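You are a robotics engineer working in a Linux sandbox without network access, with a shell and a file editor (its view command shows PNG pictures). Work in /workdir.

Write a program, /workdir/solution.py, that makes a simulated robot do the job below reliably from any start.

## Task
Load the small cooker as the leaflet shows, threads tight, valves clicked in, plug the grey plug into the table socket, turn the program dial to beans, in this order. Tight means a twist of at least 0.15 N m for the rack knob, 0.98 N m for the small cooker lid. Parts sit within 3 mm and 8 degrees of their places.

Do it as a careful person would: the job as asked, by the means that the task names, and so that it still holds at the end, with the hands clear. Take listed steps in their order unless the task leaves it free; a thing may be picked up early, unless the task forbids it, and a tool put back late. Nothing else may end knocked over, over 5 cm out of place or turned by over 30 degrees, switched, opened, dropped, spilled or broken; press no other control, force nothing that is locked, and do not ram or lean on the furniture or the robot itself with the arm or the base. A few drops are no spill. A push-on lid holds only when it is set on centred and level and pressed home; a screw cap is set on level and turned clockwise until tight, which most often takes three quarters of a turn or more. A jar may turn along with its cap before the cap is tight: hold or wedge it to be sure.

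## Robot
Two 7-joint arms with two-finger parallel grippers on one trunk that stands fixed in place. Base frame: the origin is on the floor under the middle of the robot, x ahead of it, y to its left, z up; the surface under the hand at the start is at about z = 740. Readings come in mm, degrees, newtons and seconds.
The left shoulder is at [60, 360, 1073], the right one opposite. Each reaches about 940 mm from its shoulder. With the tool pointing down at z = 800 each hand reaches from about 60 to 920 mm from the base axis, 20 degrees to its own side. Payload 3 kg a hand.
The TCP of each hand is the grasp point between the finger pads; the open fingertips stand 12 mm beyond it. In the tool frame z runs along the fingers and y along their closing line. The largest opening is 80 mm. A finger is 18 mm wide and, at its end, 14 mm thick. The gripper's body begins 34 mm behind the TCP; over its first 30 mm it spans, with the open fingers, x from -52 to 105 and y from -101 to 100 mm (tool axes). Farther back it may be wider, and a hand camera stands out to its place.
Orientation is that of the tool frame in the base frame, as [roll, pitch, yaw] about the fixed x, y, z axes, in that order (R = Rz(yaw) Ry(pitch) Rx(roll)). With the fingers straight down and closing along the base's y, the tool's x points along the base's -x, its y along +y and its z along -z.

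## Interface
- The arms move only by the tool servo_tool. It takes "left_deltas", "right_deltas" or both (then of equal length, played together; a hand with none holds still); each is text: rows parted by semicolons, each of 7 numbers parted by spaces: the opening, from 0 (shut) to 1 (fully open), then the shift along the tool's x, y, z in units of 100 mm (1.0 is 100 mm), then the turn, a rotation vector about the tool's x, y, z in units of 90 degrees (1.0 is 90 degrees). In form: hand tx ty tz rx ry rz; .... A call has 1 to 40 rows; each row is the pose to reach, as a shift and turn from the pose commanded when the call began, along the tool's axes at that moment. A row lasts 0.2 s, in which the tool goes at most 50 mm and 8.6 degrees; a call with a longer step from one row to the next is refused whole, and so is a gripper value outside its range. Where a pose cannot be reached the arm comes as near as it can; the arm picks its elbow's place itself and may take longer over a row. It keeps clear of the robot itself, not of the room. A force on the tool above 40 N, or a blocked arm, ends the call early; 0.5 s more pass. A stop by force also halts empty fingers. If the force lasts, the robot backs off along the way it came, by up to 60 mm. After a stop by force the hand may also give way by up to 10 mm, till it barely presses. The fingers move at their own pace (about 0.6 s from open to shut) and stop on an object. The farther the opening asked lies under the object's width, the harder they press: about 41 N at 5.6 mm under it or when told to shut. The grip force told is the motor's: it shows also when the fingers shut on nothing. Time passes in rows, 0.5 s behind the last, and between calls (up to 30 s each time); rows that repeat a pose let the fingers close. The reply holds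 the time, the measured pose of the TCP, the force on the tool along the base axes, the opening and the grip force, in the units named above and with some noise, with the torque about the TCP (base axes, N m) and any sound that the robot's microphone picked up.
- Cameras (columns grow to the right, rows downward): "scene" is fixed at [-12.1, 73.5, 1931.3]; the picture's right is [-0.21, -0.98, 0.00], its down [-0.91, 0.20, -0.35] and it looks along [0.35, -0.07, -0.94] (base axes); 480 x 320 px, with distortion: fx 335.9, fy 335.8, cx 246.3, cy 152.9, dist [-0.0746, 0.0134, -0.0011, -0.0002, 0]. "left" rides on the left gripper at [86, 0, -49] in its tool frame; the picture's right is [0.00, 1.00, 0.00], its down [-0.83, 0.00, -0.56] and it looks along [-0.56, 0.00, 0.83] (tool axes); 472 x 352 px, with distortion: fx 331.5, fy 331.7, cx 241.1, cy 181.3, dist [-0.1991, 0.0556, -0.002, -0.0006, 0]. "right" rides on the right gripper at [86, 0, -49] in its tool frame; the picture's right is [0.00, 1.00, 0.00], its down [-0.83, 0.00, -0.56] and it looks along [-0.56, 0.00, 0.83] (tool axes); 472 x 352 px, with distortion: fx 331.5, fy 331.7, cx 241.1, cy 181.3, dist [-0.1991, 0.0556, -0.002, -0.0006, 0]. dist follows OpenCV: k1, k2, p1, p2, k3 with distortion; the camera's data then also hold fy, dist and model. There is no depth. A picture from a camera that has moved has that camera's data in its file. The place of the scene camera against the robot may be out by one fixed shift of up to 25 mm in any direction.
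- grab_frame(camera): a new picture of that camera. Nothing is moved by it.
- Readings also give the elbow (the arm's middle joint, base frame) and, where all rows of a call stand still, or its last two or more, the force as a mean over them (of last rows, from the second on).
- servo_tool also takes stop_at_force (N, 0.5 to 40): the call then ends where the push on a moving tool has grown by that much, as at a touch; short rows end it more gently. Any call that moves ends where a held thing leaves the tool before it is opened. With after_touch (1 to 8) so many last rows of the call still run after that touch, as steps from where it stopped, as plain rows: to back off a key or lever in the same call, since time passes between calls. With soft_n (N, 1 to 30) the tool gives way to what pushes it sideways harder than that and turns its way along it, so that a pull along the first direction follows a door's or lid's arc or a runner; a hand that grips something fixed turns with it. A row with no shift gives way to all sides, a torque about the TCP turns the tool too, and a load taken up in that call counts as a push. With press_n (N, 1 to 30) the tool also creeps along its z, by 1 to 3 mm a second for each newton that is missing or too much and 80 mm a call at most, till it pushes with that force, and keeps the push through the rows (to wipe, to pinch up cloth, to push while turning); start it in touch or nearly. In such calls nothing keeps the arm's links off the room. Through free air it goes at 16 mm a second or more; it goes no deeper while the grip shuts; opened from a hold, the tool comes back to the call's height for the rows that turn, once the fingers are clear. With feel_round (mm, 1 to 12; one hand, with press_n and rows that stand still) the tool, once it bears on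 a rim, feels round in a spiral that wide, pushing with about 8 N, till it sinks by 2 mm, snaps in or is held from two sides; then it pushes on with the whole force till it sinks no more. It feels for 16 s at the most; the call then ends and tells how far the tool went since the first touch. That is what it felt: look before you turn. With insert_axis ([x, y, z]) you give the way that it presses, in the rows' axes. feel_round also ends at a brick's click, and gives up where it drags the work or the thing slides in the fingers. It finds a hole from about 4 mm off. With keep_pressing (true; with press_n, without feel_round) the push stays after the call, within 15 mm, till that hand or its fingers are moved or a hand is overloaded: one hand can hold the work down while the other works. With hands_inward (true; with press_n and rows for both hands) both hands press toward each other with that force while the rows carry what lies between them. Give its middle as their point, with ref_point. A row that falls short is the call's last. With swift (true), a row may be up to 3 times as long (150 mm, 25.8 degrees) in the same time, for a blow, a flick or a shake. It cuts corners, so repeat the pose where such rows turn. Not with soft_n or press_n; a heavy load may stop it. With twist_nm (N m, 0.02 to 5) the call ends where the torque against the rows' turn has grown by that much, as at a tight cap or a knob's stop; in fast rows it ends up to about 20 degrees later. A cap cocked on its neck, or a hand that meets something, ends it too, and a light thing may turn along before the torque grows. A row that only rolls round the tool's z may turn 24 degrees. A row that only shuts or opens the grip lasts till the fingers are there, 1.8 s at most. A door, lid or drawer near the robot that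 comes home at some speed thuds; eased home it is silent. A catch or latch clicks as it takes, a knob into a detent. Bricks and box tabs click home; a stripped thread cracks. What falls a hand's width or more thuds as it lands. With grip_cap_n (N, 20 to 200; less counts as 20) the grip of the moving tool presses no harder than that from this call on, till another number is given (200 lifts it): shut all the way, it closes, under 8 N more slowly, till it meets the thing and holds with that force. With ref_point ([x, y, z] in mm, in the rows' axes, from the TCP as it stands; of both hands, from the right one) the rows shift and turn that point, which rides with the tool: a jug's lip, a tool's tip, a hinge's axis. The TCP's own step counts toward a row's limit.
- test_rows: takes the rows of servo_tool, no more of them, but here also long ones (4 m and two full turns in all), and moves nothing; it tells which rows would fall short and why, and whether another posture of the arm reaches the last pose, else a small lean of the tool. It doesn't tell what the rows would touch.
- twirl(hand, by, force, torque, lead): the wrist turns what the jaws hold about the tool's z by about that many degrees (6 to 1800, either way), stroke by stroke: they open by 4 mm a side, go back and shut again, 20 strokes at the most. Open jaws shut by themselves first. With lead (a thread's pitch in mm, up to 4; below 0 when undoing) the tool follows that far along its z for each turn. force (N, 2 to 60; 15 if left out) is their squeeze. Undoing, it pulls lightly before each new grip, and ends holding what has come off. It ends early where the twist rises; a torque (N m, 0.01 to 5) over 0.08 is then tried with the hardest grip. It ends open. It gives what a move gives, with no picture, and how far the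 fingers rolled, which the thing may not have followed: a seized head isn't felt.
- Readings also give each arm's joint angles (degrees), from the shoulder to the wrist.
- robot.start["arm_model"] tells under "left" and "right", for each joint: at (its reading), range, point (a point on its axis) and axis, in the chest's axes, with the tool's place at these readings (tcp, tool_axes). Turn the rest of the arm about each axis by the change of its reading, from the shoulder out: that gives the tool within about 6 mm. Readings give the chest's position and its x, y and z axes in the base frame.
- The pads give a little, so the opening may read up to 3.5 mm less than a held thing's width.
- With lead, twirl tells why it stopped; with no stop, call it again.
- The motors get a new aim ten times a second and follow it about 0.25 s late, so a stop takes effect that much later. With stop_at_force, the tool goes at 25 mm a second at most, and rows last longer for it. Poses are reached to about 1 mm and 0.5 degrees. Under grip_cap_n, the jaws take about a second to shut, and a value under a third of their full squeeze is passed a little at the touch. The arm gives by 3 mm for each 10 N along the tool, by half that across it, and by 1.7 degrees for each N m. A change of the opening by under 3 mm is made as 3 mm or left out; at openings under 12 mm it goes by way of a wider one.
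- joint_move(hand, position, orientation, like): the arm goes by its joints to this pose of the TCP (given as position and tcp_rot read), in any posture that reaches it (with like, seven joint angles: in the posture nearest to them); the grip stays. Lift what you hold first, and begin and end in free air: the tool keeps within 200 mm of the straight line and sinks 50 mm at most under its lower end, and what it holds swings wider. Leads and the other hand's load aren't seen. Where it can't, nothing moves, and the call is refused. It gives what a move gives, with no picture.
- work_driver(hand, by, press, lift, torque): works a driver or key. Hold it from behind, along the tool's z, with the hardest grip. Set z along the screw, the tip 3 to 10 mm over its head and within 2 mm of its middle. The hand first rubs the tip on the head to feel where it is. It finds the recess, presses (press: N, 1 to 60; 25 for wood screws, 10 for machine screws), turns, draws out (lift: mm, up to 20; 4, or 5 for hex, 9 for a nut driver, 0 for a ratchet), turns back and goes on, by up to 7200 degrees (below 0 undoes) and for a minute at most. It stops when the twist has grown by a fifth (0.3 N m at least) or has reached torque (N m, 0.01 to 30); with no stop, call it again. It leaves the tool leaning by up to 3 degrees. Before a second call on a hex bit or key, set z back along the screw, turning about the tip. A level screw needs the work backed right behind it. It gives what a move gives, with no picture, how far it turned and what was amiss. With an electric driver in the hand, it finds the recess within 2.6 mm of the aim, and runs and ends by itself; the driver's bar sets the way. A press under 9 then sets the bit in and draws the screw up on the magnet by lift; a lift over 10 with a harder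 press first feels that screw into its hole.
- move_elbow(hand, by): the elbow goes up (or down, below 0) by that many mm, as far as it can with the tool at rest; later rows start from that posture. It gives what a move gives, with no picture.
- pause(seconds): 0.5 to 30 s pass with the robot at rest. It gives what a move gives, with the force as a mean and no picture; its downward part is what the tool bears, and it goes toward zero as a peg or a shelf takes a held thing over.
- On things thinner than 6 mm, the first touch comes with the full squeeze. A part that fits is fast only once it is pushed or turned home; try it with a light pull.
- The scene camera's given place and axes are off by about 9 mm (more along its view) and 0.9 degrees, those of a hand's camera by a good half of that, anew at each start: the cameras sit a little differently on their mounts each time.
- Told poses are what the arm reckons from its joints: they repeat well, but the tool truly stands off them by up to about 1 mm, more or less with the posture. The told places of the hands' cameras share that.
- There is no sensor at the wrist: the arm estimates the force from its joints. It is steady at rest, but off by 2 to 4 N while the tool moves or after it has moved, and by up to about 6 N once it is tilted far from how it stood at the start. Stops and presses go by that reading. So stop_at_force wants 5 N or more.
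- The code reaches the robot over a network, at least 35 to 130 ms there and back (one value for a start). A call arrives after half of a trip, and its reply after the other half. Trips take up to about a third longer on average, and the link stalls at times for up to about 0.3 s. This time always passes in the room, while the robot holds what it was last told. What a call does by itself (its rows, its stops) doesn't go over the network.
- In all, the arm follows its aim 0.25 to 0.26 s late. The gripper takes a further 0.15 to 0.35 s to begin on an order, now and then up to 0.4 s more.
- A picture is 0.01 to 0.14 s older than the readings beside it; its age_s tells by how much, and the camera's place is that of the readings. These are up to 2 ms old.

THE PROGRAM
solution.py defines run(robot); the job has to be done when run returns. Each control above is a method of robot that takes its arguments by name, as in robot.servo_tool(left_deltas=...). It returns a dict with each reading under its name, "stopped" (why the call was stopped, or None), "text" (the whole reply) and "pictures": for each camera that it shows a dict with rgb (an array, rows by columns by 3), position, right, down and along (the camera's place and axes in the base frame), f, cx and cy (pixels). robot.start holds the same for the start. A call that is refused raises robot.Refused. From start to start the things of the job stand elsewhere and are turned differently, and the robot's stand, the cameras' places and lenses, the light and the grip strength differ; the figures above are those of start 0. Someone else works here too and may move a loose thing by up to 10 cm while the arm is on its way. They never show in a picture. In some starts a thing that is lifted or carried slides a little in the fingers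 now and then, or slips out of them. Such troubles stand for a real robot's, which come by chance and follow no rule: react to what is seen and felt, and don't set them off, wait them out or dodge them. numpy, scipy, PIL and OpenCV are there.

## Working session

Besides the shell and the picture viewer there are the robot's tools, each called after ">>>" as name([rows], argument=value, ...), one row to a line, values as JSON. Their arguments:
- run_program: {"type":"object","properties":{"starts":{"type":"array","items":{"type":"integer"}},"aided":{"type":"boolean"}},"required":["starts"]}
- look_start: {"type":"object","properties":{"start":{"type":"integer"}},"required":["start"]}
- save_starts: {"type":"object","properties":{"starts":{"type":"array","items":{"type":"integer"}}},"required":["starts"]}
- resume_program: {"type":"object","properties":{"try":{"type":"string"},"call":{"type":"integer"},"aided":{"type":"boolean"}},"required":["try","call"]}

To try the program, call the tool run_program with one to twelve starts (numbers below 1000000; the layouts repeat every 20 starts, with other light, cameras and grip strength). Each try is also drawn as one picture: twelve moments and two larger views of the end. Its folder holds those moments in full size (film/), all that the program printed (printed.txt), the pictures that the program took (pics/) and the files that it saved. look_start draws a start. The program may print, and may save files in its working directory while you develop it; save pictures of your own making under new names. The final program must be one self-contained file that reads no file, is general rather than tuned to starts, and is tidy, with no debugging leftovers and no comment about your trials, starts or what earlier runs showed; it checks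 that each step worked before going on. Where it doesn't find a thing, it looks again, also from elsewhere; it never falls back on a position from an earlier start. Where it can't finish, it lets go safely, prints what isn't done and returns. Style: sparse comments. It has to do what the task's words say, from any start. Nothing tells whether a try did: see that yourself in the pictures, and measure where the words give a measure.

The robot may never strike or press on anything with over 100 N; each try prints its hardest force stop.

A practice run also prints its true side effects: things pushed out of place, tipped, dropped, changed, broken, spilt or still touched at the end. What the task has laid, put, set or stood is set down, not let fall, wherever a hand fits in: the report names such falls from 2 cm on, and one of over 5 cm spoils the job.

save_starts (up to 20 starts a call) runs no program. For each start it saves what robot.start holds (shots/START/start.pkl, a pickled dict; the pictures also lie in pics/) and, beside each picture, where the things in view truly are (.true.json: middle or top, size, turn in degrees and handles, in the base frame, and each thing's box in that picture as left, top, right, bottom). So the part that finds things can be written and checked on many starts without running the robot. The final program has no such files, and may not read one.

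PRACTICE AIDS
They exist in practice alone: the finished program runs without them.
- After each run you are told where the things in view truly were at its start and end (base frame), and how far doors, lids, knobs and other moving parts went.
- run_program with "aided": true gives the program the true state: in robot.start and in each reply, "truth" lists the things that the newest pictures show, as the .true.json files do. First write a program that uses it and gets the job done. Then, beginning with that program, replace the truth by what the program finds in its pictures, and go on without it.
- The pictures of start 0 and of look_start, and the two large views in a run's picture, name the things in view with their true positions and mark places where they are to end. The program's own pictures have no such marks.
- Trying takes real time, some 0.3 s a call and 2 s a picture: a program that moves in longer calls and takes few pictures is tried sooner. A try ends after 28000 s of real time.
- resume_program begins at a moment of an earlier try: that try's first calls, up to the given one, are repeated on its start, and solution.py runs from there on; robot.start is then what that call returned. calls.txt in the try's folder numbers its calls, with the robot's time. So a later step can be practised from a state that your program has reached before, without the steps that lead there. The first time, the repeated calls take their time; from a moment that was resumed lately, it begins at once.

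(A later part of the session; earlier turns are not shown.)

```bash
cd /workdir && cat src/c_models.py src/c_picture.py
```

```text
CLOSE, FAR = 1, -1
COLOURS = ('any', 'red', 'blue', 'yellow', 'wood', 'white', 'grey', 'dark', 'plain')


class Model:
    """What a thing looks like: points on its edges, each between two faces, and points on its coloured faces."""

    def __init__(self, *pieces):
        (self.points, self.tangents, self.left, self.right, self.sharp, self.sight,
         self.spots, self.normals, self.colours) = (np.concatenate(column) for column in zip(*pieces))
        self.middle = (self.points.min(0) + self.points.max(0)) / 2
        self.size = norm(self.points - self.middle).max()

    def seen_from(self, eye):
        """Which edge points lie on the outline or on a plain crease, and which spots face the eye."""
        view = unit(eye - self.points)
        a, b = (view * self.left).sum(1), (view * self.right).sum(1)
        edges = ((a * b < 0) | self.sharp & (np.minimum(a, b) > .15)) & (np.abs((view * self.tangents).sum(1)) < .88)
        return edges & (self.sight * (300 - norm(eye - self.middle)) >= 0), (unit(eye - self.spots) * self.normals).sum(1) > .3


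def loft(loops, colour='any', pitch=3.0, frame=np.eye(4), sharp=55, caps=(0, 1), sight=0):
    """The skin over closed loops that run anticlockwise, from the bottom up. An end without a cap has no edge;
    sight is CLOSE or FAR for a piece that looks so from there alone."""
    loops = list(carry(frame, np.array(loops, float)))
    middles = [np.tile(loop.mean(0), (len(loop), 1)) for loop in (loops[0], loops[-1])]
    a = np.array(middles[:1] * caps[0] + loops + middles[1:] * caps[1])
    b = np.roll(a, -1, 1)
    normals = unit(np.cross(b[1:] - a[:-1], a[1:] - b[:-1]))
    start, end, left, right = (np.vstack([p.reshape(-1, 3), q.reshape(-1, 3)]) for p, q in [
        (a[1:-1], a[:-1]), (b[1:-1], a[1:]), (normals[:-1], np.roll(normals, 1, 1)), (normals[1:], normals)])
    bend = (left * right).sum(1)
    counts = np.floor(norm(end - start) / pitch + np.arange(len(start)) * .618 % 1).astype(int) * (bend < .9999)
    i = np.repeat(np.arange(len(start)), counts)
    along = (np.concatenate([np.arange(n) for n in counts]) + .5) / counts[i]
    points = start[i] + (end - start)[i] * along[:, None]

    area = np.cumsum(norm(np.cross(b[1:] - a[:-1], a[1:] - b[:-1])).ravel() / 2)
    k = np.arange(.5, area[-1] / (2.5 * pitch) ** 2 * (colour != 'any'))
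    j = np.searchsorted(area, k * (2.5 * pitch) ** 2)
    u, v = (.15 + .7 * (k * f % 1)[:, None] for f in (.755, .57))
    low, high = (p.reshape(-1, 3)[j] * (1 - u) + q.reshape(-1, 3)[j] * u for p, q in [(a[:-1], b[:-1]), (a[1:], b[1:])])
    return (points, unit(end - start)[i], left[i], right[i], bend[i] < np.cos(np.radians(sharp)),
            np.full(len(i), sight), low * (1 - v) + high * v, normals.reshape(-1, 3)[j], np.full(len(j), COLOURS.index(colour)))


def lathe(profile, *style, **options):
    a = np.linspace(0, 2 * np.pi, int(24 + max(r for r, _ in profile) / 2), endpoint=False)
    return loft([np.c_[r * np.cos(a), r * np.sin(a), z + 0 * a] for r, z in profile], *style, **options)


def oblong(x, y, z, radius=0.0):
    """A level loop round a rectangle, with its corners rounded."""
    corners = [(x[1] - radius, y[1] - radius), (x[0] + radius, y[1] - radius),
               (x[0] + radius, y[0] + radius), (x[1] - radius, y[0] + radius)]
    return [(cx + radius * np.cos(a), cy + radius * np.sin(a), z) for i, (cx, cy) in enumerate(corners)
            for a in np.radians(90 * i + np.linspace(0, 90, 4 if radius else 1))]


def brick(x, y, z, *style, radius=0.0, **options):
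    """A box with all its edges rounded."""
    steps = [(1 - np.sin(a), 1 - np.cos(a)) for a in np.radians([0, 45, 90])] if radius else [(0, 0)]
    levels = [(radius * d, z[0] + radius * h) for d, h in steps] + [(radius * d, z[1] - radius * h) for d, h in steps[::-1]]
    return loft([oblong((x[0] + d, x[1] - d), (y[0] + d, y[1] - d), h, radius and radius - d + .01) for d, h in levels],
                *style, **options)


def patch(x, y, *style, **options):
    return loft([oblong(x, y, -.1), oblong(x, y, 0)], *style, **options)


def disc(radius, *style, **options):
    return lathe([(radius, -.1), (radius, 0)], *style, **options)


def holder(frame, x, y, depth):
    inner = both(x - 2), both(y - 2)
    return loft([oblong(both(x), both(y), -depth), oblong(both(x), both(y), 0), oblong(*inner, 0), oblong(*inner, -1)],
                'dark', 3, frame, caps=(1, 0))


def pan(colour, filling):
    return Model(lathe([(79.4, 5), (81.9, 42), (80.1, 42), (79.1, 30)], colour, 5, caps=OPEN),
                 lathe([(13.6, 28), (13.6, 41), (12.6, 42), (6.4, 42), (6.4, 41)], colour, 2.5, caps=OPEN, sharp=40),
                 lathe([(70, 26), (25, 26)], filling, 8, caps=OPEN))


def cap(colour, radius, height):
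    return Model(lathe([(radius - .5, 0), (radius, .5), (radius, height - 2.6), (radius - .8, height - .8),
                        (radius - 2.6, height)], colour, 2))


OPEN = (0, 0)
FACING = turn(y=-90) @ turn(z=-90)
MODELS = {
    'cooker': Model(
        lathe([(114.4, 160), (114.4, 184.8), (97.1, 184.8), (94, 177)], 'dark', 6, caps=OPEN),
        *[brick((116, 138.4), both(26.2), (167.2, 177.3), 'dark', 4, frame=turn(z=a), radius=2) for a in (65, -115)],
        patch(both(50.4), (43, 156), 'plain', 5, shift(-119.2) @ FACING),
        holder(SPOON_HOLDER, 4.8, 29, 47.4), holder(CUP_HOLDER, 23.2, 13.8, 22.7)),
    'dial': Model(brick(both(4.7), both(17.5), (8, 22), 'dark', 2, frame=FACING, radius=1.5),
                  patch(both(1.8), (1.9, 16.1), 'white', .8, FACING @ shift(z=22.2))),
    'leaflet': Model(patch(both(213), (0, 332), 'plain', 10, LEAFLET @ FACING),
                     patch(both(229), (143, 157), 'any', 10, shift(-96) @ FACING)),
    'socket': Model(
        patch(both(42), (5.8, 88), 'white', 4, FACING), disc(25.6, 'any', 4, FACING @ shift(0, 46.4)),
        brick((10.7, 53.3), both(45.5), (3, 93), 'white', 5, radius=2),
        *[patch((x - 1.4, x + 1.4), (46.7, 54.1), 'any', 1, FACING, sight=CLOSE) for x in both(6.2)],
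        disc(2.4, 'any', 1, FACING @ shift(0, 38.4), sight=CLOSE)),
    'block': Model(brick(both(18), both(18), (0, 15.5), 'wood', 2.5), disc(3.9, 'any', 2, shift(z=15.5))),
    'pot': Model(lathe([(99, 138.4), (100.1, 138.9), (100.1, 139.6), (91, 139.6), (91, 134)], 'plain', 6, caps=OPEN),
                 lathe([(93.4, 15), (93.4, 125)], 'any', 8, caps=OPEN)),
    'rack': Model(
        lathe([(69.4, 15.2), (70.4, 15.2), (70.4, 15.5), (61.6, 15.5), (61.6, 15.2), (62.6, 15.2)], 'plain', 5, caps=OPEN),
        *[brick((14, 58), both(4.2), (15.2, 15.5), 'plain', 4, frame=turn(z=a)) for a in (0, 120, 240)],
        lathe([(5.8, 25), (5.8, 96.8), (3.1, 96.8)], 'any', 3, caps=OPEN), lathe([(3.1, 99), (3.1, 110)], 'any', 1.5)),
    'bean pan': pan('blue', 'dark'),
    'rice pan': pan('yellow', 'any'),
    'knob': cap('red', 15.3, 22),
    'lid': Model(
        lathe([(111.4, 0), (114.4, 0), (114.8, 24), (110.8, 31), (100, 40), (60, 46)], 'dark', 6),
        lathe([(11.3, -10), (11.3, 0), (3.5, 0), (3.5, -1)], 'plain', 1.2, FLOAT_SEAT, caps=OPEN),
        lathe([(4, -11), (4, 0)], 'any', 1.2, STEAM_PIN),
        lathe([(9.2, -38), (9.2, 38)], 'any', 5, LID_HANDLE @ turn(y=90), caps=OPEN)),
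    'steam valve': cap('grey', 13.5, 24),
    'float valve': Model(lathe([(2.2, 0), (2.9, .7), (2.9, 9.9)], 'plain', 1.2, caps=(1, 0)),
                         lathe([(6.5, 10.9), (6.5, 22.9), (5.8, 23.6)], 'red', 1.5)),
    'drip cup': Model(loft([oblong(both(x), both(y), z, radius) for x, y, z, radius in [
        (19.8, 11.8, 0, 1.8), (19.8, 11.3, 42.9, 1.8), (19.3, 10.9, 42.9, 1), (19.3, 10.9, 41, 1)]],
        'plain', 2.5, caps=(1, 0))),
    'spoon': Model(loft([oblong(both(x), both(y), z, 1.5) for x, y, z in [
        (2, 13.2, 0), (2, 19.8, 3.5), (2, 25.4, 11), (2, 25.4, 54), (6.7, 8.8, 73.5), (6.7, 8.8, 168.6)]], 'white', 3)),
    'plug': Model(
        brick((-27.4, 0), both(13.4), (0, 24.2), 'plain', 2, radius=3.4, sight=CLOSE),
        patch((-26.8, -.6), both(13), 'any', 2, shift(z=23), sight=FAR),
        *[brick((2, 15.9), (y - .75, y + .75), (12.4, 21.2), 'any', 2.5) for y in both(6.4)],
        lathe([(2.3, 2), (2.3, 19.8)], 'any', 2, shift(z=4.1) @ turn(y=90), sight=CLOSE),
        lathe([(6, 28), (4.5, 39)], 'plain', 2, shift(z=12) @ turn(y=-90), caps=OPEN)),
}


def ramp(values, zero, one):
    return np.clip((values - zero) / (one - zero), 0, 1)


def nudge(x):
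    return shift(*x[:3]) @ turn(*x[3:])


def classify(rgb):
    """How well each pixel suits each of COLOURS and, last, the table's green."""
    smooth = cv2.GaussianBlur(rgb, (0, 0), .7)
    r, g, b = np.log(smooth + 12).transpose(2, 0, 1)
    light, green, warm = smooth.mean(2), g - (r + b) / 2, r - b
    even = ramp(np.abs(warm), .4, .27)
    plain = even * ramp(np.abs(green), .14, .07)
    return np.dstack([0 * r, ramp(green, -.07, -.17) * ramp(warm, .25, .45), ramp(warm, -.25, -.4),
                      ramp(warm, .33, .48) * ramp(green, .05, .12),
                      ramp(warm, .25, .38) * ramp(np.abs(green - .04), .16, .1), plain * ramp(light, 60, 110),
                      plain * ramp(light, 18, 32) * ramp(light, 215, 175), plain * ramp(light, 200, 140), plain,
                      even * ramp(green, .07, .13)])


class Camera:
    """A hand's camera and how far it sits from where it is told to be."""

    def __init__(self):
        self.error, self.offset = np.zeros(6), np.eye(4)


class Picture:
    def __init__(self, shot, camera, tool, gap):
        self.camera, self.tool, self.gap = camera, tool, gap
        self.told = shift(*shot['position'])
        self.told[:3, :3] = Rotation.from_matrix(np.array([shot['right'], shot['down'], shot['along']]).T).as_matrix()
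        self.focus, self.centre = vec(shot['f'], shot.get('fy', shot['f'])), vec(shot['cx'], shot['cy'])
        self.distortion = shot.get('dist', np.zeros(5))
        rgb = shot['rgb'].astype(np.float32)
        self.image = cv2.GaussianBlur(np.sqrt(rgb * 255), (0, 0), .6)
        self.size = vec(*rgb.shape[1::-1])
        self.grains = {}
        self.paints = classify(rgb).astype(np.float16)
        self.fingers = [(tool @ turn(z=a) @ shift(y=gap / 2), box) for a in (0, 180)
                        for box in (Box(both(14), (-4, 19), (-10, 17)), Box(both(16), (-2, 32), (-40, -4)))]

    def grain(self, blur):
        """The direction of the edges round each pixel, as a doubled angle whose length tells how plain they are."""
        blur = round(max(blur, .7) * 2) / 2
        if blur not in self.grains:
            gx, gy = (cv2.Sobel(self.image, -1, dx, 1 - dx) / 8 for dx in (1, 0))
            xx, yy, xy = ((a * b).sum(2) for a, b in [(gx, gx), (gy, gy), (gx, gy)])
            tensor = np.dstack([xx - yy, 2 * xy, xx + yy]) / np.sqrt(1 + (xx + yy) / 100)[..., None]
            tensor = cv2.GaussianBlur(tensor, (0, 0), blur)
            self.grains[blur] = (tensor[..., :2] / (tensor[..., 2:] + 12 / max(1, blur))).astype(np.float16)
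        return self.grains[blur]

    @property
    def pose(self):
        return self.told @ self.camera.offset

    @property
    def eye(self):
        return place_of(self.pose)

    def scale(self, place):
        """Pixels per mm at the place."""
        return self.focus[0] / norm(place - self.eye)

    def project(self, points):
        """The pixels of the points, and which of them lie in the picture."""
        local = carry(inverse(self.pose), points)
        depth = np.maximum(local[..., 2], 1)
        x, y = local[..., 0] / depth, local[..., 1] / depth
        k1, k2, p1, p2, k3 = self.distortion
        square = x * x + y * y
        r = np.minimum(square, 1.4)
        scale = 1 + r * (k1 + r * (k2 + r * k3)) + 2 * (p1 * y + p2 * x)
        pixels = np.stack([x * scale + p2 * r, y * scale + p1 * r], -1) * self.focus + self.centre
        return pixels, (depth > 10) & (square < 1.4) & ((pixels > 2) & (pixels < self.size - 3)).all(-1)

    def read(self, layers, pixels):
        columns, rows = np.clip(np.rint(pixels), 0, self.size - 1).astype(int).T
        return layers[rows.T, columns.T].astype(np.float32)

    def shows(self, points, world):
        eye = self.eye
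        return self.project(points)[1] & ~hidden(self.fingers, points, eye) & ~world.hides(points, eye)

    def facing(self, name, T):
        """The indices of the model's edge points and spots that the thing at T turns to the camera."""
        model, eye = MODELS[name], carry(inverse(T), self.eye)
        edges, spots = map(np.flatnonzero, model.seen_from(eye))
        free = ~World({name: np.eye(4)}).hides(np.vstack([model.points[edges], model.spots[spots]]), eye)
        return edges[free[:len(edges)]], spots[free[len(edges):]]

    def features(self, name, T, world):
        """Those of them that the picture shows, and what share of the edge points that is."""
        model = MODELS[name]
        if not self.project(carry(T, model.points[::7]))[1].any():
            return [], [], 0
        edges, spots = self.facing(name, T)
        shown = self.shows(carry(T, np.vstack([model.points[edges], model.spots[spots]])), world.without(name))
        return edges[shown[:len(edges)]], spots[shown[len(edges):]], shown[:len(edges)].sum() / max(1, len(edges))

    def across(self, points, tangents):
        pixels, inside = self.project(points)
        along = unit(self.project(points + tangents * .1)[0] - pixels)
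        return pixels, along[..., ::-1] * vec(1, -1), inside

    def rate(self, name, edges, spots, poses, blur):
        """How well the edges and the colours of the picture agree with the thing at each of the poses."""
        model, R, t = MODELS[name], poses[:, :3, :3].transpose(0, 2, 1), poses[:, None, :3, 3]
        pixels, n, inside = self.across(model.points[edges] @ R + t, model.tangents[edges] @ R)
        grain = self.read(self.grain(blur), pixels)
        match = grain[..., 0] * (n[..., 0] ** 2 - n[..., 1] ** 2) + grain[..., 1] * 2 * n[..., 0] * n[..., 1]
        pixels, shown = self.project(model.spots[spots] @ R + t)
        paint = self.read(self.paints, pixels)[:, np.arange(len(spots)), model.colours[spots]]
        paint = ((paint * shown).sum(1) + .25) / (shown.sum(1) + .5)
        return (match * inside).sum(1) / (.8 * inside.sum(1) + .2 * len(edges) + 3) * paint

    def find_edges(self, points, tangents, reach):
        """The edge nearest to each point within reach pixels: its pixel, its normal and a weight."""
        pixels, n, _ = self.across(points, tangents)
        steps = np.arange(-reach - 1, reach + 1.01, .5)
        spread = pixels[:, None] + steps[:, None] * n[:, None]
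        side = (n[:, ::-1] * vec(1, -1))[:, None]
        left, middle, right = (cv2.remap(self.image, (spread + k * side).astype(np.float32), None, cv2.INTER_CUBIC,
                                         borderMode=cv2.BORDER_REPLICATE) for k in (-1, 0, 1))
        profile = (left + middle + right) / 3
        slope = norm(profile[:, 2:] - profile[:, :-2])
        before, here, after = slope[:, :-2], slope[:, 1:-1], slope[:, 2:]
        merit = np.sqrt(here) * np.exp(-.5 * (steps[2:-2] / reach) ** 2) * ((here >= after) & (here > before))
        i = np.arange(len(points)), merit.argmax(1)
        offset = steps[2:-2][i[1]] + .25 * (before - after)[i] / np.minimum((before + after - 2 * here)[i], -1e-6)
        return pixels + offset[:, None] * n, n, (merit[i] > 0) * ramp(here[i], 2.5, 12)


class Unknown:
    """A pose to be fitted, free to shift and turn in the given frame by about the given amounts."""

    def __init__(self, name, pose, freedom, frame=None):
        self.name, self.first, self.freedom = name, pose, vec(*freedom)
        self.frame = shift(*place_of(pose)) if frame is None else frame
        self.change = np.zeros(6)

    @property
    def pose(self):
        return self.frame @ nudge(self.change) @ inverse(self.frame) @ self.first


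def leverage(frame, points, pulls):
    R = frame[:3, :3]
    return np.hstack([pulls @ R, np.radians(np.cross(points - frame[:3, 3], pulls) @ R)])


def adjust(sightings, world, reaches, cameras=(), seeming=None):
    """Fits the unknowns of the (picture, unknown) pairs, and the errors of the cameras, to the pictures' edges.

    seeming tells where the thing seems to be in each picture while the cameras' errors are still unknown.
    """
    unknowns = list({id(unknown): unknown for _, unknown in sightings}.values())
    if not unknowns:
        return
    owners = unknowns + list(cameras)
    scale = np.concatenate([u.freedom for u in unknowns] + [vec(5, 5, 7, .5, .5, .5) for _ in cameras])
    values = [u.change for u in unknowns] + [camera.error for camera in cameras]
    for reach in reaches:
        found = []
        for picture, unknown in sightings:
            model, T = MODELS[unknown.name], seeming[picture] if seeming else unknown.pose
            edges = picture.features(unknown.name, T, world)[0]
            if len(edges) > 5:
                found.append((picture, unknown, model.points[edges], *picture.find_edges(
                    carry(T, model.points[edges]), model.tangents[edges] @ T[:3, :3].T, reach)))
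        for _ in range(3):
            normal, side = np.eye(len(scale)), -np.concatenate(values) / np.where(scale, scale, 1)
            for picture, unknown, local, targets, n, weights in found:
                points = carry(unknown.pose, local)
                pixels = picture.project(points + np.eye(4, 3, -1)[:, None] * .1)[0]
                pulls = ((pixels[1:] - pixels[0]) * n).sum(-1).T * 10
                miss = ((targets - pixels[0]) * n).sum(1)
                J = np.zeros((len(points), len(owners), 6))
                J[:, owners.index(unknown)] = leverage(unknown.frame, points, pulls)
                if picture.camera in cameras:
                    J[:, owners.index(picture.camera)] = -leverage(picture.pose, points, pulls)
                J = J.reshape(len(points), -1) * scale
                weights = weights * min(2, 100 / len(points)) / (1 + (miss / (6 if seeming else max(.4, reach / 4))) ** 2)
                normal += J.T @ (J * weights[:, None])
                side += J.T @ (miss * weights)
            for value, step in zip(values, (np.linalg.solve(normal, side) * scale).reshape(-1, 6)):
                value += step
            for camera in cameras:
                camera.offset = nudge(camera.error)
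```

```bash
cd /workdir && cat src/c_sight.py src/c_watch.py
```

```text
class Habit:
    """How to look for a thing on the table: the agreement that makes it sure, a ring on which its colour shows,
    the step of the search, the poses in which it may rest and the headings to try once its place is known."""

    def __init__(self, sure, colour, radius, height, pitch, rests=(np.eye(4),), spins=()):
        self.sure, self.colour, self.ring = sure, COLOURS.index(colour), ring(radius, height, 12 if radius else 1)
        self.pitch, self.rests, self.spins = pitch, rests, spins


def ring(radius, height, count):
    a = np.linspace(0, 2 * np.pi, count, endpoint=False)
    return np.c_[radius * np.cos(a), radius * np.sin(a), height + 0 * a]


def on_side(height, middle):
    return shift(z=height) @ turn(y=-90) @ shift(z=-middle)


def headed(headings, rest=np.eye(4)):
    return [turn(z=heading) @ rest for heading in headings]


HABITS = {
    'cooker': Habit(.35, 'dark', 106, 185, 9, spins=range(0, 360, 5)),
    'leaflet': Habit(.45, 'plain', 20, 200, 10, headed((-8, 0, 8), shift(70))),
    'pot': Habit(.45, 'plain', 95, 140, 8),
    'lid': Habit(.42, 'dark', 95, 40, 8, spins=range(0, 360, 5)),
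    'bean pan': Habit(.42, 'blue', 80, 38, 7),
    'rice pan': Habit(.42, 'yellow', 80, 38, 7),
    'rack': Habit(.42, 'plain', 66, 15, 6, spins=range(0, 120, 6)),
    'socket': Habit(.35, 'white', 0, 47, 6, headed((-20, 0, 20))),
    'spoon': Habit(.5, 'white', 12, 7, 7, headed(range(0, 360, 9), on_side(6.7, 32))),
    'block': Habit(.5, 'wood', 10, 15, 4, headed(range(0, 90, 18))),
    'plug': Habit(.37, 'plain', 6, 16, 4, headed(range(0, 360, 20), shift(14))),
    'knob': Habit(.45, 'red', 6, 14, 4),
    'drip cup': Habit(.5, 'plain', 5, 26, 4, headed(range(0, 180, 18))),
    'steam valve': Habit(.34, 'grey', 6, 14, 4),
    'float valve': Habit(.3, 'red', 0, 7, 3, headed(range(0, 360, 24), on_side(6.5, 17))),
}
GLIMPSE = .12  # the least share of a thing's edges that a picture has to show
# How far a fit may shift and turn a thing.
FLAT, AFLOAT, SETTLED = (8, 8, 0, 0, 0, 10), (8, 8, 8, 0, 0, 10), (1, 1, 0, 0, 0, 2)


def table_grid(pitch, near=None):
    low, high = (vec(100, -900), vec(1200, 900)) if near is None else (near[:2] - 135, near[:2] + 135)
    x, y = np.meshgrid(*(np.arange(a, b, pitch) for a, b in zip(low, high)))
    return np.dstack([x, y, np.full(x.shape, TABLE)])


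def table_outline(pictures):
    """The straight edges round the green top, as rows of an outward normal and an offset."""
    grid, green = table_grid(8), 0
    for picture in pictures:
        pixels, inside = picture.project(grid)
        green = np.maximum(green, picture.read(picture.paints[..., -1], pixels) * inside)
    green = cv2.morphologyEx((green > .6).astype(np.uint8), cv2.MORPH_OPEN, np.ones((5, 5)))
    count, labels = cv2.connectedComponents(green)
    if count < 2:
        raise Failed('the table was not found')
    return ConvexHull(grid[labels == np.bincount(labels[green > 0]).argmax()][:, :2]).equations


def distinct(rated, count, spacing):
    """The best rated poses that lie apart from each other."""
    chosen = []
    for rate, T in sorted(rated, key=lambda pair: -pair[0]):
        if len(chosen) < count and all(norm(place_of(T) - place_of(other)) > spacing for _, other in chosen):
            chosen.append((rate, T))
    return chosen


def scan(picture, name, places, world):
    """Rated poses at which the thing may rest on the table, by one picture."""
    habit = HABITS[name]
    pixels, inside = picture.project(places[:, None] + habit.ring)
    paint = picture.read(cv2.dilate(picture.paints[..., habit.colour].astype(np.float32), np.ones((3, 3))), pixels)
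    places = places[(inside.mean(1) > .5) & ((paint * inside).sum(1) > .65 * inside.sum(1))]
    pixels, inside = picture.project(places[:, None] + ring(MODELS[name].size + 15, 0, 12))
    places = places[(picture.read(picture.paints[..., -1], pixels) * inside).sum(1) > 1.5]
    middles = places + habit.ring.mean(0)
    behind = middles + (middles - picture.eye) * habit.ring[0, 2] / (picture.eye[2] - middles[:, 2:])
    places = places[~world.hides(behind, picture.eye)]
    tiles, rated = np.floor(places[:, :2] / 110) @ vec(1, 100), []
    for tile, rest in itertools.product(set(tiles), habit.rests):
        poses = np.tile(rest, ((tiles == tile).sum(), 1, 1))
        poses[:, :3, 3] += places[tiles == tile]
        typical = poses.mean(0)
        edges, spots = picture.facing(name, typical)
        rates = picture.rate(name, edges[::len(edges) // 70 + 1], spots[::len(spots) // 20 + 1], poses,
                             habit.pitch * picture.scale(place_of(typical)) / 2.2)
        rated += [(rates[i], poses[i]) for i in np.argsort(-rates)[:3] if rates[i] > .05]
    return rated


def agreement(pictures, name, T, world, blur=0.0):
    """How well the pictures agree with the thing standing at T, blurred by so many mm."""
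    total = weights = 0
    for picture in pictures:
        edges, spots, share = picture.features(name, T, world)
        if share > GLIMPSE:
            scale = picture.scale(place_of(T))
            total += share ** 2 * scale * picture.rate(name, edges, spots, T[None], blur * scale)[0]
            weights += share ** 2 * scale
    return total / (weights or 1)


def fitted(pictures, name, T, world, reaches, freedom=FLAT, frame=None):
    unknown = Unknown(name, T, freedom, frame)
    adjust([(picture, unknown) for picture in pictures if picture.features(name, T, world)[2] > GLIMPSE], world, reaches)
    return unknown.pose


def respun(pictures, name, T, world):
    """T turned to the heading that the pictures agree with best."""
    return max([T] + [T @ turn(z=a) for a in HABITS[name].spins if a],
               key=lambda other: agreement(pictures, name, other, world, 4))


def inland(outline, places):
    return -(places[..., :2] @ outline[:, :2].T + outline[:, 2]).max(-1)


def locate(pictures, name, world, outline, near=None, height=0.0):
    """The rate and pose of the best match for the thing on the table, or so high over it."""
    world, habit = world.without(name), HABITS[name]
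    places = table_grid(habit.pitch, near)
    places = places[inland(outline, places) > -10] + UP * height
    rated = [pair for picture in pictures for pair in distinct(scan(picture, name, places, world), 3, 10)]
    rated = [(agreement(pictures, name, T, world, habit.pitch), T) for _, T in distinct(rated, 12, 6)]
    best = 0, None
    for _, T in distinct(rated, 2 if habit.spins else 4, 10):
        T = fitted(pictures, name, T, world, (8, 4))
        if habit.spins:
            T = respun(pictures, name, T, world)
        T = fitted(pictures, name, T, world, (4, 2))
        rate = agreement(pictures, name, T, world)
        if rate > best[0] and world.room_at([T], part_points(name), floor=1000)[0] > (-40 if name == 'leaflet' else -5):
            best = rate, T
    return best


def snapped(picture, name, T, world, span, freedom=FLAT):
    """The pose within span of T at which the thing fits the picture best."""
    edges, spots, _ = picture.features(name, T, world)
    steps = [np.linspace(-span, span, 9) if free else [0] for free in freedom[:3]]
    poses = np.array([shift(*step) @ T for step in itertools.product(*steps)])
    blur = span / 8 * picture.scale(place_of(T))
    best = poses[picture.rate(name, edges, spots[::len(spots) // 30 + 1], poses, blur).argmax()]
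    return fitted([picture], name, best, world, (2 + 2 * blur, 3, 2), freedom)


def calibrate(pictures, cooker):
    """Finds the cameras' errors from several views of the cooker; returns its pose."""
    empty, cameras = World(), list({picture.camera for picture in pictures})
    for span in (30, 14, 8):
        seeming = {picture: snapped(picture, 'cooker', cooker, empty, span, AFLOAT) for picture in pictures
                   if picture.features('cooker', cooker, empty)[2] > .4}
        unknown = Unknown('cooker', put_at(cooker, vec(*cooker[:2, 3], TABLE)), (20, 20, 0, 0, 0, 10))
        sightings = [(picture, unknown) for picture in seeming]
        adjust(sightings, empty, (2,), cameras, seeming)
        adjust(sightings, empty, (4, 2), cameras)
        cooker = respun(pictures, 'cooker', unknown.pose, empty)
    return cooker


MOUNT = shift(86, 0, -49) @ turn(y=-34) @ turn(z=90)


def viewing(eye, yaw, slant):
    """The tool's pose that has the camera at eye, looking slant degrees ahead of straight down."""
    T = pointing(yaw, slant - 34)
    return shift(*(eye - place_of(T @ MOUNT))) @ T


def watching(target, distance, yaw, slant):
    return viewing(target - distance * pointing(yaw, slant)[:3, 2], yaw, slant)


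def wide_views(s):
    return [viewing(vec(440, 130 * s, 1270), -40 * s, 5), viewing(vec(400, 130 * s, 1250), 10 * s, 30),
            viewing(vec(400, 460 * s, 1250), -10 * s, 33), viewing(vec(440, 460 * s, 1270), 0, 0)]


def middle_of(name, T):
    return carry(T, MODELS[name].middle)


class Sight:
    """Finds the things with the hands' cameras and keeps the world up to date."""

    def __init__(self, link, arms, world):
        self.link, self.arms, self.world = link, arms, world
        self.cameras = {arm: Camera() for arm in arms}
        self.outline = None

    def look(self, arm):
        shot = self.link.call('grab_frame', camera=arm.side)['pictures'][arm.side]
        return Picture(shot, self.cameras[arm], arm.pose, arm.gap)

    def tour(self, arm, poses):
        """Pictures from those of the poses that the hand gets to."""
        arm.partner.park()
        arm.opening = 80
        return [self.look(arm) for T in poses if arm.travel(T)]

    def arm_for(self, place):
        return self.arms[int(place[1] < 0)]

    def inspect(self, target, distance, count=2, yaws=range(0, 360, 30), slants=(10, 35), arm=None):
        """Pictures of a place from different sides."""
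        arm = arm or self.arm_for(target)
        poses = np.array([watching(target, distance, yaw, slant) for yaw in yaws for slant in slants])
        eyes = (poses @ MOUNT)[:, :3, 3]
        costs = arm.chain.best_postures(poses[:, None], self.world)[1] + [arm.off(T) / 60 for T in poses]
        costs += 1000 * (self.world.room_at(poses, hand_points(80)) < 20)
        costs += [40 * self.world.hides((target + unit(eye - target) * 40)[None], eye)[0] for eye in eyes]
        chosen = distinct([(-cost, T @ MOUNT) for cost, T in zip(costs, poses) if cost < 1000], count, distance / 2)
        return self.tour(arm, [T @ inverse(MOUNT) for _, T in chosen])

    def survey(self):
        """Looks over the table with both hands, works out the cameras' errors on the cooker and finds the things."""
        left, right = self.arms
        pictures = self.tour(left, wide_views(1)) + self.tour(right, wide_views(-1)[::-1])
        cooker = locate(pictures, 'cooker', self.world, table_outline(pictures))[1]
        if cooker is None:
            raise Failed('the cooker was not found')
        self.world['cooker'], place = cooker, place_of(cooker)
        for arm in (right, left):
            pictures += self.tour(arm, [watching(place + vec(-90, 0, 100), 390, 25 * arm.sign, 33),
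                                        watching(place + vec(-40, 0, 130), 380, -75 * arm.sign, 30),
                                        watching(place + vec(0, 0, 150), 370, 180, 0)])
        self.place_cooker(calibrate(pictures, self.world.pop('cooker')))
        if agreement(pictures, 'cooker', self.world['cooker'], self.world) < HABITS['cooker'].sure:
            del self.world['cooker'], self.world['dial']
            raise Failed('the cooker was not found')
        self.outline = table_outline(pictures)
        found = ['cooker'] + [name for name in list(HABITS)[1:] if self.find(pictures, name)]
        unknowns = [Unknown(name, self.world[name], SETTLED) for name in found if name != 'leaflet']
        adjust([(picture, u) for picture in pictures for u in unknowns], self.world, (3, 2), list(self.cameras.values()))
        self.world.update({u.name: u.pose for u in unknowns})
        self.place_cooker(self.world['cooker'])

    def place_cooker(self, T):
        self.world.update(cooker=T, dial=T @ DIAL)

    def find(self, pictures, name, near=None):
        rate, T = locate(pictures, name, self.world, self.outline, near)
        if rate > HABITS[name].sure:
            self.world[name] = T
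        return rate > HABITS[name].sure

    def refit(self, pictures, name, T, freedom=FLAT):
        """Corrects the pose of a thing that should be at T or close by; tells whether it is there."""
        sure = HABITS[name].sure
        settled = fitted(pictures, name, T, self.world, (5, 3, 2), np.minimum(freedom, (1.5, 1.5, 1.5, 0, 0, 3)))
        rated = [(agreement(pictures, name, settled, self.world) + .08, settled)]
        for picture in pictures:
            if picture.features(name, T, self.world)[2] > GLIMPSE:
                other = fitted(pictures, name, snapped(picture, name, T, self.world, 10, freedom), self.world, (3, 2), freedom)
                rated.append((agreement(pictures, name, other, self.world), other))
        rate, T = max(rated, key=lambda pair: pair[0])
        if rate > sure:
            self.world[name] = T
        return rate > sure

    def follow_up(self, pictures, name):
        """Finds a thing where it was last seen or, if it has been moved, nearby; forgets it otherwise."""
        T = self.world[name]
        if not self.refit(pictures, name, T) and not self.find(pictures, name, middle_of(name, T)):
            del self.world[name]
        return name in self.world

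    def review(self, place, names):
        """Looks at a place anew and follows up those of the things that should be near it."""
        pictures = self.inspect(vec(*place[:2], TABLE + 20), 400)
        for name in names:
            if name in self.world and norm(place_of(self.world[name]) - place) < 200:
                self.follow_up(pictures, name)
        for name in names:
            if name not in self.world:
                self.find(pictures, name, place)

    def search(self, name, near=None):
        """Looks for a thing round the place near, then all over the table and last behind the cooker."""
        cooker, pictures = place_of(self.world['cooker']), []
        rounds = [lambda: self.inspect(vec(*near[:2], TABLE + 20), 400)] if near is not None else []
        for arm in sorted(self.arms, key=lambda arm: near is not None and arm is not self.arm_for(near)):
            rounds.append(lambda arm=arm: self.tour(arm, wide_views(arm.sign)))
        for x, y in [(-160, 0), (-150, 250), (-150, -250), (110, 150), (110, -150)]:
            rounds.append(lambda x=x, y=y: self.inspect(cooker + vec(x, y, 20), 380))
        for take_pictures in rounds:
            pictures = take_pictures()
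            if self.find(pictures, name):
                return
        raise Failed('the %s was not found' % name)

    def gauge(self, arm, name):
        """Measures from straight above how the part and the pot stand in the cooker; tells whether the part was seen."""
        cooker = self.world['cooker']
        pictures = self.inspect(place_of(cooker) + UP * RIM, 290, 1, slants=(0,), arm=arm)
        bias = place_of(fitted(pictures, 'cooker', cooker, self.world, (4, 2), SETTLED)) - place_of(cooker)
        seen = [part for part in {'pot', name} if self.refit(pictures, part, self.world[part])]
        self.world.update({part: shift(*-bias) @ self.world[part] for part in seen})
        return name in seen

    def dial_angle(self, picture):
        """The dial's angle from the upright, clockwise as one faces it."""
        pivot, world = self.world['cooker'] @ DIAL, self.world.without('dial')
        poses = [snapped(picture, 'dial', pivot @ turn(x=a), world, 4, (2, 2, 2, 0, 0, 0)) for a in range(-126, 100, 9)]
        T = max(poses, key=lambda T: agreement([picture], 'dial', T, world, .7))
        T = fitted([picture], 'dial', T, world, (5, 3, 2), (2, 2, 2, 6, 0, 0), put_at(pivot, place_of(T)))
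        if agreement([picture], 'dial', T, world) < .4:
            raise Failed('the dial could not be read')
        self.world['dial'] = T
        return rotvec_of(inverse(pivot) @ T)[0]
```

```bash
cd /workdir && cat src/d_plan.py; cat dev/hooks.py; cat dev/lg.sh dev/tr.py dev/ov.py dev/offline.py
```

```text
class Grip:
    """A way to hold a part: the tool's pose in the part's frame, the opening before it and the width held."""

    def __init__(self, tool, opening, width, cost=0.0):
        self.tool, self.opening, self.width, self.cost = tool, opening, width, cost


def upright(height, opening, width, pitches=(0,), yaws=(0,)):
    return [Grip(shift(z=height + max(0, abs(pitch) - 35) * .3) @ pointing(yaw, pitch), opening, width, abs(pitch) / 10)
            for yaw in yaws for pitch in pitches]


def lying(length, opening, width):
    """Grips on a part that lies with its x up, leaning so that they also serve once it stands."""
    return [Grip(shift(9.3, 0, length) @ pointing(yaw, pitch), opening, width, cost)
            for yaw, pitch, cost in [(180, 55, 0), (180, 65, 2), (0, -62, 0), (0, -70, 2)]]


def from_above(length, opening, width, yaws, cost=0.0):
    """Grips on a part that lies with its x up and is to stay so."""
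    return [Grip(shift(-7, 0, length) @ turn(y=90) @ turn(z=yaw) @ shift(-4 * np.sign(pitch), 0, 14.5 + abs(pitch) / 18)
                 @ pointing(0, pitch), opening, width, cost + abs(pitch) / 15) for yaw in yaws for pitch in (0, 25, 37, -20, -35, -50)]


LEANS = (0, 15, -15, 28, -30, -45, -55)
GRIPS = {
    'pot': [Grip(shift(0, 92, 127) @ pointing(yaw), 40, 3.5) for yaw in (0, 180)],
    'rack': upright(105, 50, 11, yaws=range(0, 120, 20)),
    'bean pan': upright(45.5, 55, 25),
    'rice pan': upright(45.5, 55, 25),
    'knob': upright(17, 50, 29),
    'lid': [Grip(LID_HANDLE @ shift(z=3) @ pointing(yaw), 55, 17.5) for yaw in (0, 180)],
    'steam valve': upright(18, 48, 26, LEANS),
    'float valve': lying(22, 32, 12),
    'drip cup': upright(40, 58, 39.5, (0, 20, -20, 30, -30, 40, -40), (90, -90)),
    'spoon': lying(105, 36, 17),
    'plug': [Grip(shift(-16, 0, 18) @ pointing(yaw, pitch), 48, 26, cost)
             for yaw, pitch, cost in [(180, -35, 0), (0, 25, 3)]],
}
# Grips that only have to move a part across the table.
LOOSE_GRIPS = {
    'rack': upright(103, 50, 11, (0, 25, -25), range(0, 120, 30)),
    'bean pan': upright(45.5, 55, 25, (0, 15, -15, -28)),
    'rice pan': upright(45.5, 55, 25, (0, 15, -15, -28)),
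    'knob': upright(17, 50, 29, LEANS),
    'lid': [Grip(LID_HANDLE @ shift(z=3) @ pointing(yaw, pitch), 55, 17.5, abs(pitch) / 10)
            for yaw in (0, 180) for pitch in (0, 20, -20)],
    'steam valve': GRIPS['steam valve'],
    'float valve': from_above(17, 32, 12, (0, 180)) + from_above(12, 42, 22.5, (90, -90), 6)
    + from_above(18, 32, 14, (-15, 15, 165, 195), 4),
    'drip cup': upright(34, 58, 39.5, (0, 25, -25, -45), (90, -90)) + upright(34, 42, 23, (0, 25, -25, -45), (0, 180)),
    'spoon': from_above(92, 36, 17, (0, 180)),
}
ROUND = [turn(z=a) for a in range(0, 360, 15)]
SYMMETRY = {'lid': [turn()], 'plug': [turn()], 'drip cup': [turn(), turn(z=180)], 'spoon': [turn(), turn(z=180)],
            'rack': [turn(), turn(z=120), turn(z=240)]}


def spins(name, T):
    """The poses in which the part looks as it does in T; one that lies keeps its x up."""
    return [T @ S for S in SYMMETRY.get(name, ROUND)] if lean_of(T) < 45 else [T]


def aligned(name, T, like):
    """T turned about the part's own axis, as far as the part's symmetry allows, to be nearest to like."""
    if name in SYMMETRY or lean_of(T) > 45:
        return min(spins(name, T), key=lambda other: norm(rotvec_of(inverse(like) @ other)))
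    return T @ turn(z=bearing((inverse(T) @ like)[:3, 0]))


def is_large(name):
    return MODELS[name].size > 60


def hover_of(name):
    return 120 if is_large(name) else 70


class Errand:
    """Where a part may go and how it may be held, with the lift and the twist that the hand needs there."""

    def __init__(self, name, goals, grips, lift=50, twist=0):
        self.name, self.goals, self.grips, self.lift, self.twist = name, goals, grips, lift, twist


class Plan:
    """The arm and grip for an errand, with the tool's poses where it takes and leaves the part."""

    def __init__(self, cost, arm, grip, take, leave):
        self.cost, self.arm, self.grip, self.take, self.leave = cost, arm, grip, take, leave
        self.path = None

    def paths(self, errand):
        height = max(self.take[2, 3] + 70, self.leave[2, 3] + errand.lift)
        lifted, over = (raised(T, height - T[2, 3]) for T in (self.take, self.leave))
        first = stations([backed(self.take, hover_of(errand.name)), self.take, lifted], 70)
        last = stations([over, self.leave, self.leave @ turn(z=errand.twist)])[1:]
        return [first + between(lifted, over, 130, 30, spin) + last for spin in whole_turns(lifted, over)]


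def tool_costs(world, arm, name, poses, gap, way):
    """What it costs to bring the tool to each of the poses from way(pose)."""
    cost = np.maximum(0, [-arm.sign * T[1, 3] for T in poses]) / 40
    for points, scale in [(finger_points(gap), 5), (HAND, 5 if is_large(name) else 3)]:
        room = np.minimum(world.room_at(poses, points, [name], floor=15),
                          world.room_at([way(T, 30) for T in poses], points, [name]))
        cost += (np.maximum(0, 14 - room) / scale) ** 2 + 1000 * (room < 1)
    free = np.flatnonzero(cost < 1000)
    if len(free):
        cost[free] += arm.chain.best_postures(np.array([[way(poses[i], 70), poses[i]] for i in free]), world)[1]
    return cost


def make_plan(world, arms, errand, shunned=()):
    """The cheapest way to run the errand, or None; it keeps away from the grips of plans that went wrong."""
    name, plans = errand.name, []
    for arm, grip in itertools.product(arms, errand.grips):
        takes, leaves = ([T @ grip.tool for T in poses] for poses in (spins(name, world[name]), errand.goals))
        cost = tool_costs(world, arm, name, takes, grip.opening, backed)
        cost += [25 * sum(bad.arm is arm and apart(bad.take, T) < 45 for bad in shunned) for T in takes]
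        if cost.min() < 1000:
            cost = cost[:, None] + tool_costs(world, arm, name, leaves, grip.width + 10, raised) + grip.cost
            cost += np.array([[abs(heading_change(A, B)) for B in leaves] for A in takes]) / 90
            for i, j in zip(*np.unravel_index(np.argsort(cost, None)[:4], cost.shape)):
                plans.append(Plan(cost[i, j], arm, grip, takes[i], leaves[j]))
    plans = sorted((plan for plan in plans if plan.cost < 1000), key=lambda plan: plan.cost)
    rated = []
    for arm in arms:
        options = [(plan, path) for plan in [own for own in plans if own.arm is arm][:10] for path in plan.paths(errand)]
        if options:
            strains = arm.chain.best_postures(padded([path for _, path in options]), world)[1]
            rated += [(plan.cost + strain + len(path) / 8, plan, path) for (plan, path), strain in zip(options, strains)]
    cost, plan, path = min(rated, key=lambda option: option[0], default=(1000, None, None))
    if cost < 1000:
        plan.cost, plan.path = cost, path
        return plan


def free_spots(world, outline, name):
    """Poses for the part on open stretches of the table that are easy to reach, the best first."""
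    cooker, size = place_of(world['cooker']), MODELS[name].size
    places = table_grid(30).reshape(-1, 3)
    off_cord = (places[:, 0] < cooker[0] - size) | (places[:, 1] > cooker[1] + 200)
    places = places[(inland(outline, places) > size + 30) & off_cord]
    room = world.room(places[:, None] + np.outer((10, 60, 120, 180), UP), [name], floor=1000, far=250) - size
    reach = np.hypot(places[:, 0] - 60, np.abs(places[:, 1]) - 360)
    merit = np.minimum(room, 110) - norm(places - place_of(world[name])) / 12 - np.abs(reach - 480) / 4 \
        - np.maximum(0, np.abs(places[:, 1]) - 400) / 3
    spots = distinct([(m, shift(*place)) for m, place, r in zip(merit, places, room) if r > 25], 6, 80)
    rest = {'float valve': on_side(6.5, 12), 'spoon': on_side(6.7, 85)}.get(name, np.eye(4))
    yaws = {'float valve': (0, 90, -90, 180), 'spoon': (0, -45, 45), 'drip cup': (0, 90), 'lid': (-54, 36, 126, -144)}
    return [spot @ turn(z=yaw) @ rest for _, spot in spots for yaw in yaws.get(name, (0,))]


def way_out(world, arm):
    """Rows that lift the load, first sliding it aside if something hangs over it."""
    start, points = arm.pose, arm.points()
    ways = [[start, raised(start, 60)], [start, backed(start, 60)]]
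    for distance, heading in itertools.product((10, 20, 35), range(0, 360, 30)):
        aside = shift(*carry(turn(z=heading), vec(distance, 0, 2))) @ start
        ways.append([aside, raised(aside, 60)])
    begun = min(2, world.room_at([start], points, floor=1000)[0] - 2.5)

    def worth(way):
        slide, rise = (world.room_at(between(A, B, 8, 8), points, floor=1000).min() for A, B in zip([start] + way, way))
        return min(rise, 9) - norm(place_of(way[0]) - place_of(start)) / 8 - 100 * (slide < begun)

    first, second = ways[0] if worth(ways[0]) >= 9 else max(ways, key=worth)
    return between(start, first, 8, 8) + [first] + between(first, second, 15, 8) + [second]


# ---------------- dev hooks (logging only: the truth is written to the log and never used)
import pickle, time, traceback
np.set_printoptions(precision=1, suppress=True, linewidth=200)
NAMES = {'small cooker': 'cooker', 'small inner pot': 'pot', 'pan rack': 'rack', 'rack knob': 'knob', 'small cooker lid': 'lid', 'rice spoon': 'spoon', 'grey plug': 'plug', 'table socket': 'socket', 'pin block': 'block', 'program dial': 'dial'}
TRUTH = {}; LOG = []; NCALL = [0]; DEV = {'step': 'start', 'fresh': set()}
def note_truth(reply):
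    for t in reply.get('truth') or []: TRUTH[NAMES.get(t['name'], t['name'])] = t
def true_pose(name):
    t = TRUTH[name]; c = vec(*t['centre']); yaw = t.get('yaw', 0); foot = shift(c[0], c[1], t.get('foot_top_z', [0])[0])
    lying = turn(y=-90)
    if name == 'cooker': return shift(2, 2) @ foot @ turn(z=yaw + 90)
    if name == 'dial': return shift(c[0] + 7, c[1], 827) @ turn(x=t.get('now', 0) - 120)
    if name in ('leaflet', 'block'): return shift(c[0], c[1], TABLE)
    if name == 'socket': return shift(c[0] - 11.5, c[1], TABLE)
    if name == 'plug': return foot @ turn(z=yaw + 90) @ shift(7.5)
    if name == 'spoon' and t['tilt'] > 60: return shift(*c) @ turn(z=yaw + 90) @ lying @ shift(z=-85)
    if name == 'float valve' and t['tilt'] > 60: return shift(*c) @ turn(z=yaw + 180) @ lying @ shift(z=-12)
    return foot @ turn(z=yaw)
def say(*a):
    print(*a, file=DEV['log'], flush=True)
def versus(name, T):
    if name not in DEV['fresh'] or T is None or name == 'leaflet': return 'at %s yaw %.0f' % (place_of(T), bearing(T[:3, 0])) if T is not None else ''
    t = TRUTH[name]; R = true_pose(name); m = vec(0, 0, {'float valve': 12, 'spoon': 85}.get(name, 0))
    axis = 2 if lean_of(T) > 45 else 0
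    return 'at %s err %s yaw %.1f/%.0f tilt %.1f/%s' % (place_of(T), carry(T, m) - carry(R, m), bearing(T[:3, axis]), bearing(R[:3, axis]), lean_of(T), t.get('tilt'))
_call = Link.call
def call(self, control, **a):
    NCALL[0] += 1; side = a.get('hand') or a.get('camera') or ('left' if 'left_deltas' in a else 'right')
    try: r = _call(self, control, **a)
    except Failed as e: say('#%d' % NCALL[0], side[0], e); raise
    if control == 'grab_frame':
        note_truth(r); DEV['fresh'] = {NAMES.get(t['name'], t['name']) for t in r.get('truth') or []}; DEV['shot'] = r
    elif control == 'test_rows':
        if 'short' in r['text']: say('#%d test' % NCALL[0], side[0], r['text'][r['text'].find('('):][:150])
    else:
        extra = [l for l in r['text'].split('\n') if l and not l.startswith(('left', 'right', 'chest', 'time_s'))]
        say('#%d t%.0f %s %s %s p%s r%s F%s M%s gap %s q%s %s' % (NCALL[0], r['time_s'], control[:6], side[0], {k: v for k, v in a.items() if not k.endswith('deltas') and k not in ('hand', 'position', 'orientation', 'like', 'insert_axis')} or '', r[side + '_position'], r[side + '_tcp_rot'], r[side + '_contact_force'], r[side + '_moment'], r[side + '_finger_gap'], np.round(r[side + '_joint angles']).astype(int).tolist(), ' | '.join(extra)))
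    return r
Link.call = call
def hook(cls, name):
    def deco(f):
        old = getattr(cls, name); setattr(cls, name, lambda self, *a, **k: f(old, self, *a, **k))
    return deco
@hook(Sight, 'look')
def _(old, s, arm):
    p = old(s, arm); r = DEV['shot']; p.file = name = '%03d_%s' % (NCALL[0], DEV['step'][:5].strip())
    pickle.dump(dict(pic=r['pictures'][arm.side], pose=arm.pose, gap=arm.gap, truth=r.get('truth'), side=arm.side, world=dict(s.world), error=s.cameras[arm].error.copy(), load=arm.load, in_hand=arm.in_hand), open(name + '.pkl', 'wb'))
    say('   look', name, arm.side[0]); return p
@hook(Sight, 'survey')
def _(old, s):
    t = time.time(); c = time.process_time(); old(s); DEV['fresh'] = set(TRUTH)
    say('SURVEY real %.0f cpu %.0f' % (time.time() - t, time.process_time() - c), [c.error for c in s.cameras.values()], 'missing', [k for k in HABITS if k not in s.world])
    for k in HABITS:
        if k in s.world: say('   ', k, versus(k, s.world[k]))
    pickle.dump((dict(s.world), s.outline), open('survey.pkl', 'wb'))
@hook(Sight, 'refit')
def _(old, s, pictures, name, T, *a):
    r = old(s, pictures, name, T, *a); F = s.world[name] if r else T
    say('   REFIT', name, r, 'rate %.2f share %.2f moved %s' % (agreement(pictures, name, F, s.world), max([p.features(name, F, s.world)[2] for p in pictures] + [0]), place_of(F) - place_of(T)), versus(name, F)); return r
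_locate = locate
def locate(pictures, name, *a, **k):
    r = _locate(pictures, name, *a, **k); say('   LOCATE', name, '%.2f' % r[0], versus(name, r[1]) if DEV['step'] != 'survey' else ''); return r
@hook(Sight, 'search')
def _(old, s, name, near=None):
    say('SEARCH', name, near); old(s, name, near)
@hook(Sight, 'dial_angle')
def _(old, s, p):
    a = old(s, p); say('   DIAL %.1f rate %.2f' % (a, agreement([p], 'dial', s.world['dial'], s.world)), TRUTH.get('dial', {}).get('now')); return a
@hook(Handler, 'take')
def _(old, s, name, p):
    say('PLAN', name, p.arm.side, '%.1f' % p.cost, place_of(p.take), place_of(p.leave), round(180 - lean_of(p.take))); r = old(s, name, p)
    if not r: say('TAKE FAILED')
    return r
_init = Failed.__init__
def _finit(s, *a):
    _init(s, *a)
    if 'log' in DEV: say('FAILURE', *a); print('retry', DEV['step'], *a)
Failed.__init__ = _finit
@hook(Sight, 'gauge')
def _(old, s, arm, name):
    r = old(s, arm, name); names = sorted({'pot', name}); c = place_of(s.world['cooker']); t = place_of(true_pose('cooker')) if TRUTH else c
    say('   GAUGE', r, *['%s %s true %s' % (n, (place_of(s.world[n]) - c)[:2], (place_of(true_pose(n)) - t)[:2] if n in TRUTH else '') for n in names]); return r
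@hook(Job, 'attempt')
def _(old, s, name, step):
    DEV['step'] = name; say('STEP', name, 'real %.0f cpu %.0f' % (time.time() - DEV['t0'], time.process_time())); old(s, name, step)
def run(robot):
    DEV['log'] = open('log.txt', 'w'); DEV['t0'] = time.time()
    try: Job(robot).run()
    except Exception: say(traceback.format_exc()); raise
    say('END real %.0f cpu %.0f' % (time.time() - DEV['t0'], time.process_time()))
#!/bin/bash
sed -e 's/; the commanded pose.*//' -e 's/servo_ //' -e 's/the force on the tool changed by as much as was asked/FORCE/' -e "s/'insert_axis': \[[^]]*\]//" -e 's/, /,/g' -e 's/(\(left\|right\) hand)//' /workdir/runs/$1/log.txt | cut -c1-${2:-300}
import sys,glob,pickle
names=sys.argv[2].split(',')
for f in sorted(glob.glob(f'/workdir/runs/{sys.argv[1]}/[0-9]*.pkl')):
    d=pickle.load(open(f,'rb')); out=[]
    for t in d['truth'] or []:
        if any(n in t['name'] for n in names): out.append('%s %s y%s t%s'%(t['name'].split()[-1] if 'pan' not in t['name'] else t['name'],[int(v) for v in t['centre']],t.get('yaw'),t.get('tilt')))
    if 'surve' not in f and out: print(f.split('/')[-1][:-4],' | '.join(out))
# overlay of the believed world on saved pictures: ov.py names scale cropW cropH cols files...
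exec(open('/workdir/dev/vlib.py').read())
names=sys.argv[1].split(','); sc=int(sys.argv[2]); L=[]
for f in sys.argv[6:]:
    f='/workdir/runs/'+f; o=pickle.load(open(f,'rb')); cam=Camera(); cam.error=o['error']; cam.offset=nudge(o['error'])
    p=load(f,{o['side']:cam}); w=World(o['world'])
    L.append(overlay(p,[(n,w[n]) for n in names if n in w],w,sc,crop=(int(sys.argv[3]),int(sys.argv[4])) if int(sys.argv[3]) else None))
sheet(L,int(sys.argv[5]))
import os,sys,glob,json,pickle,time
os.chdir('/workdir/tmp')
exec(''.join(open(f).read() for f in sorted(glob.glob('/workdir/src/[a-z]_*.py')))+open('/workdir/dev/hooks.py').read())
class Fake:
    def __init__(s,n):
        s.start=pickle.load(open(f'/workdir/shots/{n}/start.pkl','rb'))
def layout(n):
    TRUTH.clear()
    for f in glob.glob(f'/workdir/shots/{n}/**/*.true.json',recursive=True):
        d=json.load(open(f)); note_truth({'truth':d if isinstance(d,list) else d.get('things',d)})
    for f in glob.glob(f'/workdir/runs/009_start{n}/[LR]_*.pkl'): note_truth(pickle.load(open(f,'rb')))
    w=World({k:true_pose(k) for k in TRUTH if k in SHAPES}); c=w['cooker']; w['dial']=c@DIAL
    w.setdefault('leaflet',c@shift(288)); w.setdefault('socket',c@shift(190.5,-420)); w.setdefault('block',c@shift(-220,-35))
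    link=Link(Fake(n)); return w,[Arm(link,s,w) for s in ('left','right')]
def describe(T):
    z=T[:3,2]; return 'p%s tilt %.0f to az %.0f, cam az %.0f z%.1f'%(place_of(T).round(),180-lean_of(T),bearing(z),bearing(T[:3,0]),T[2,0])
```

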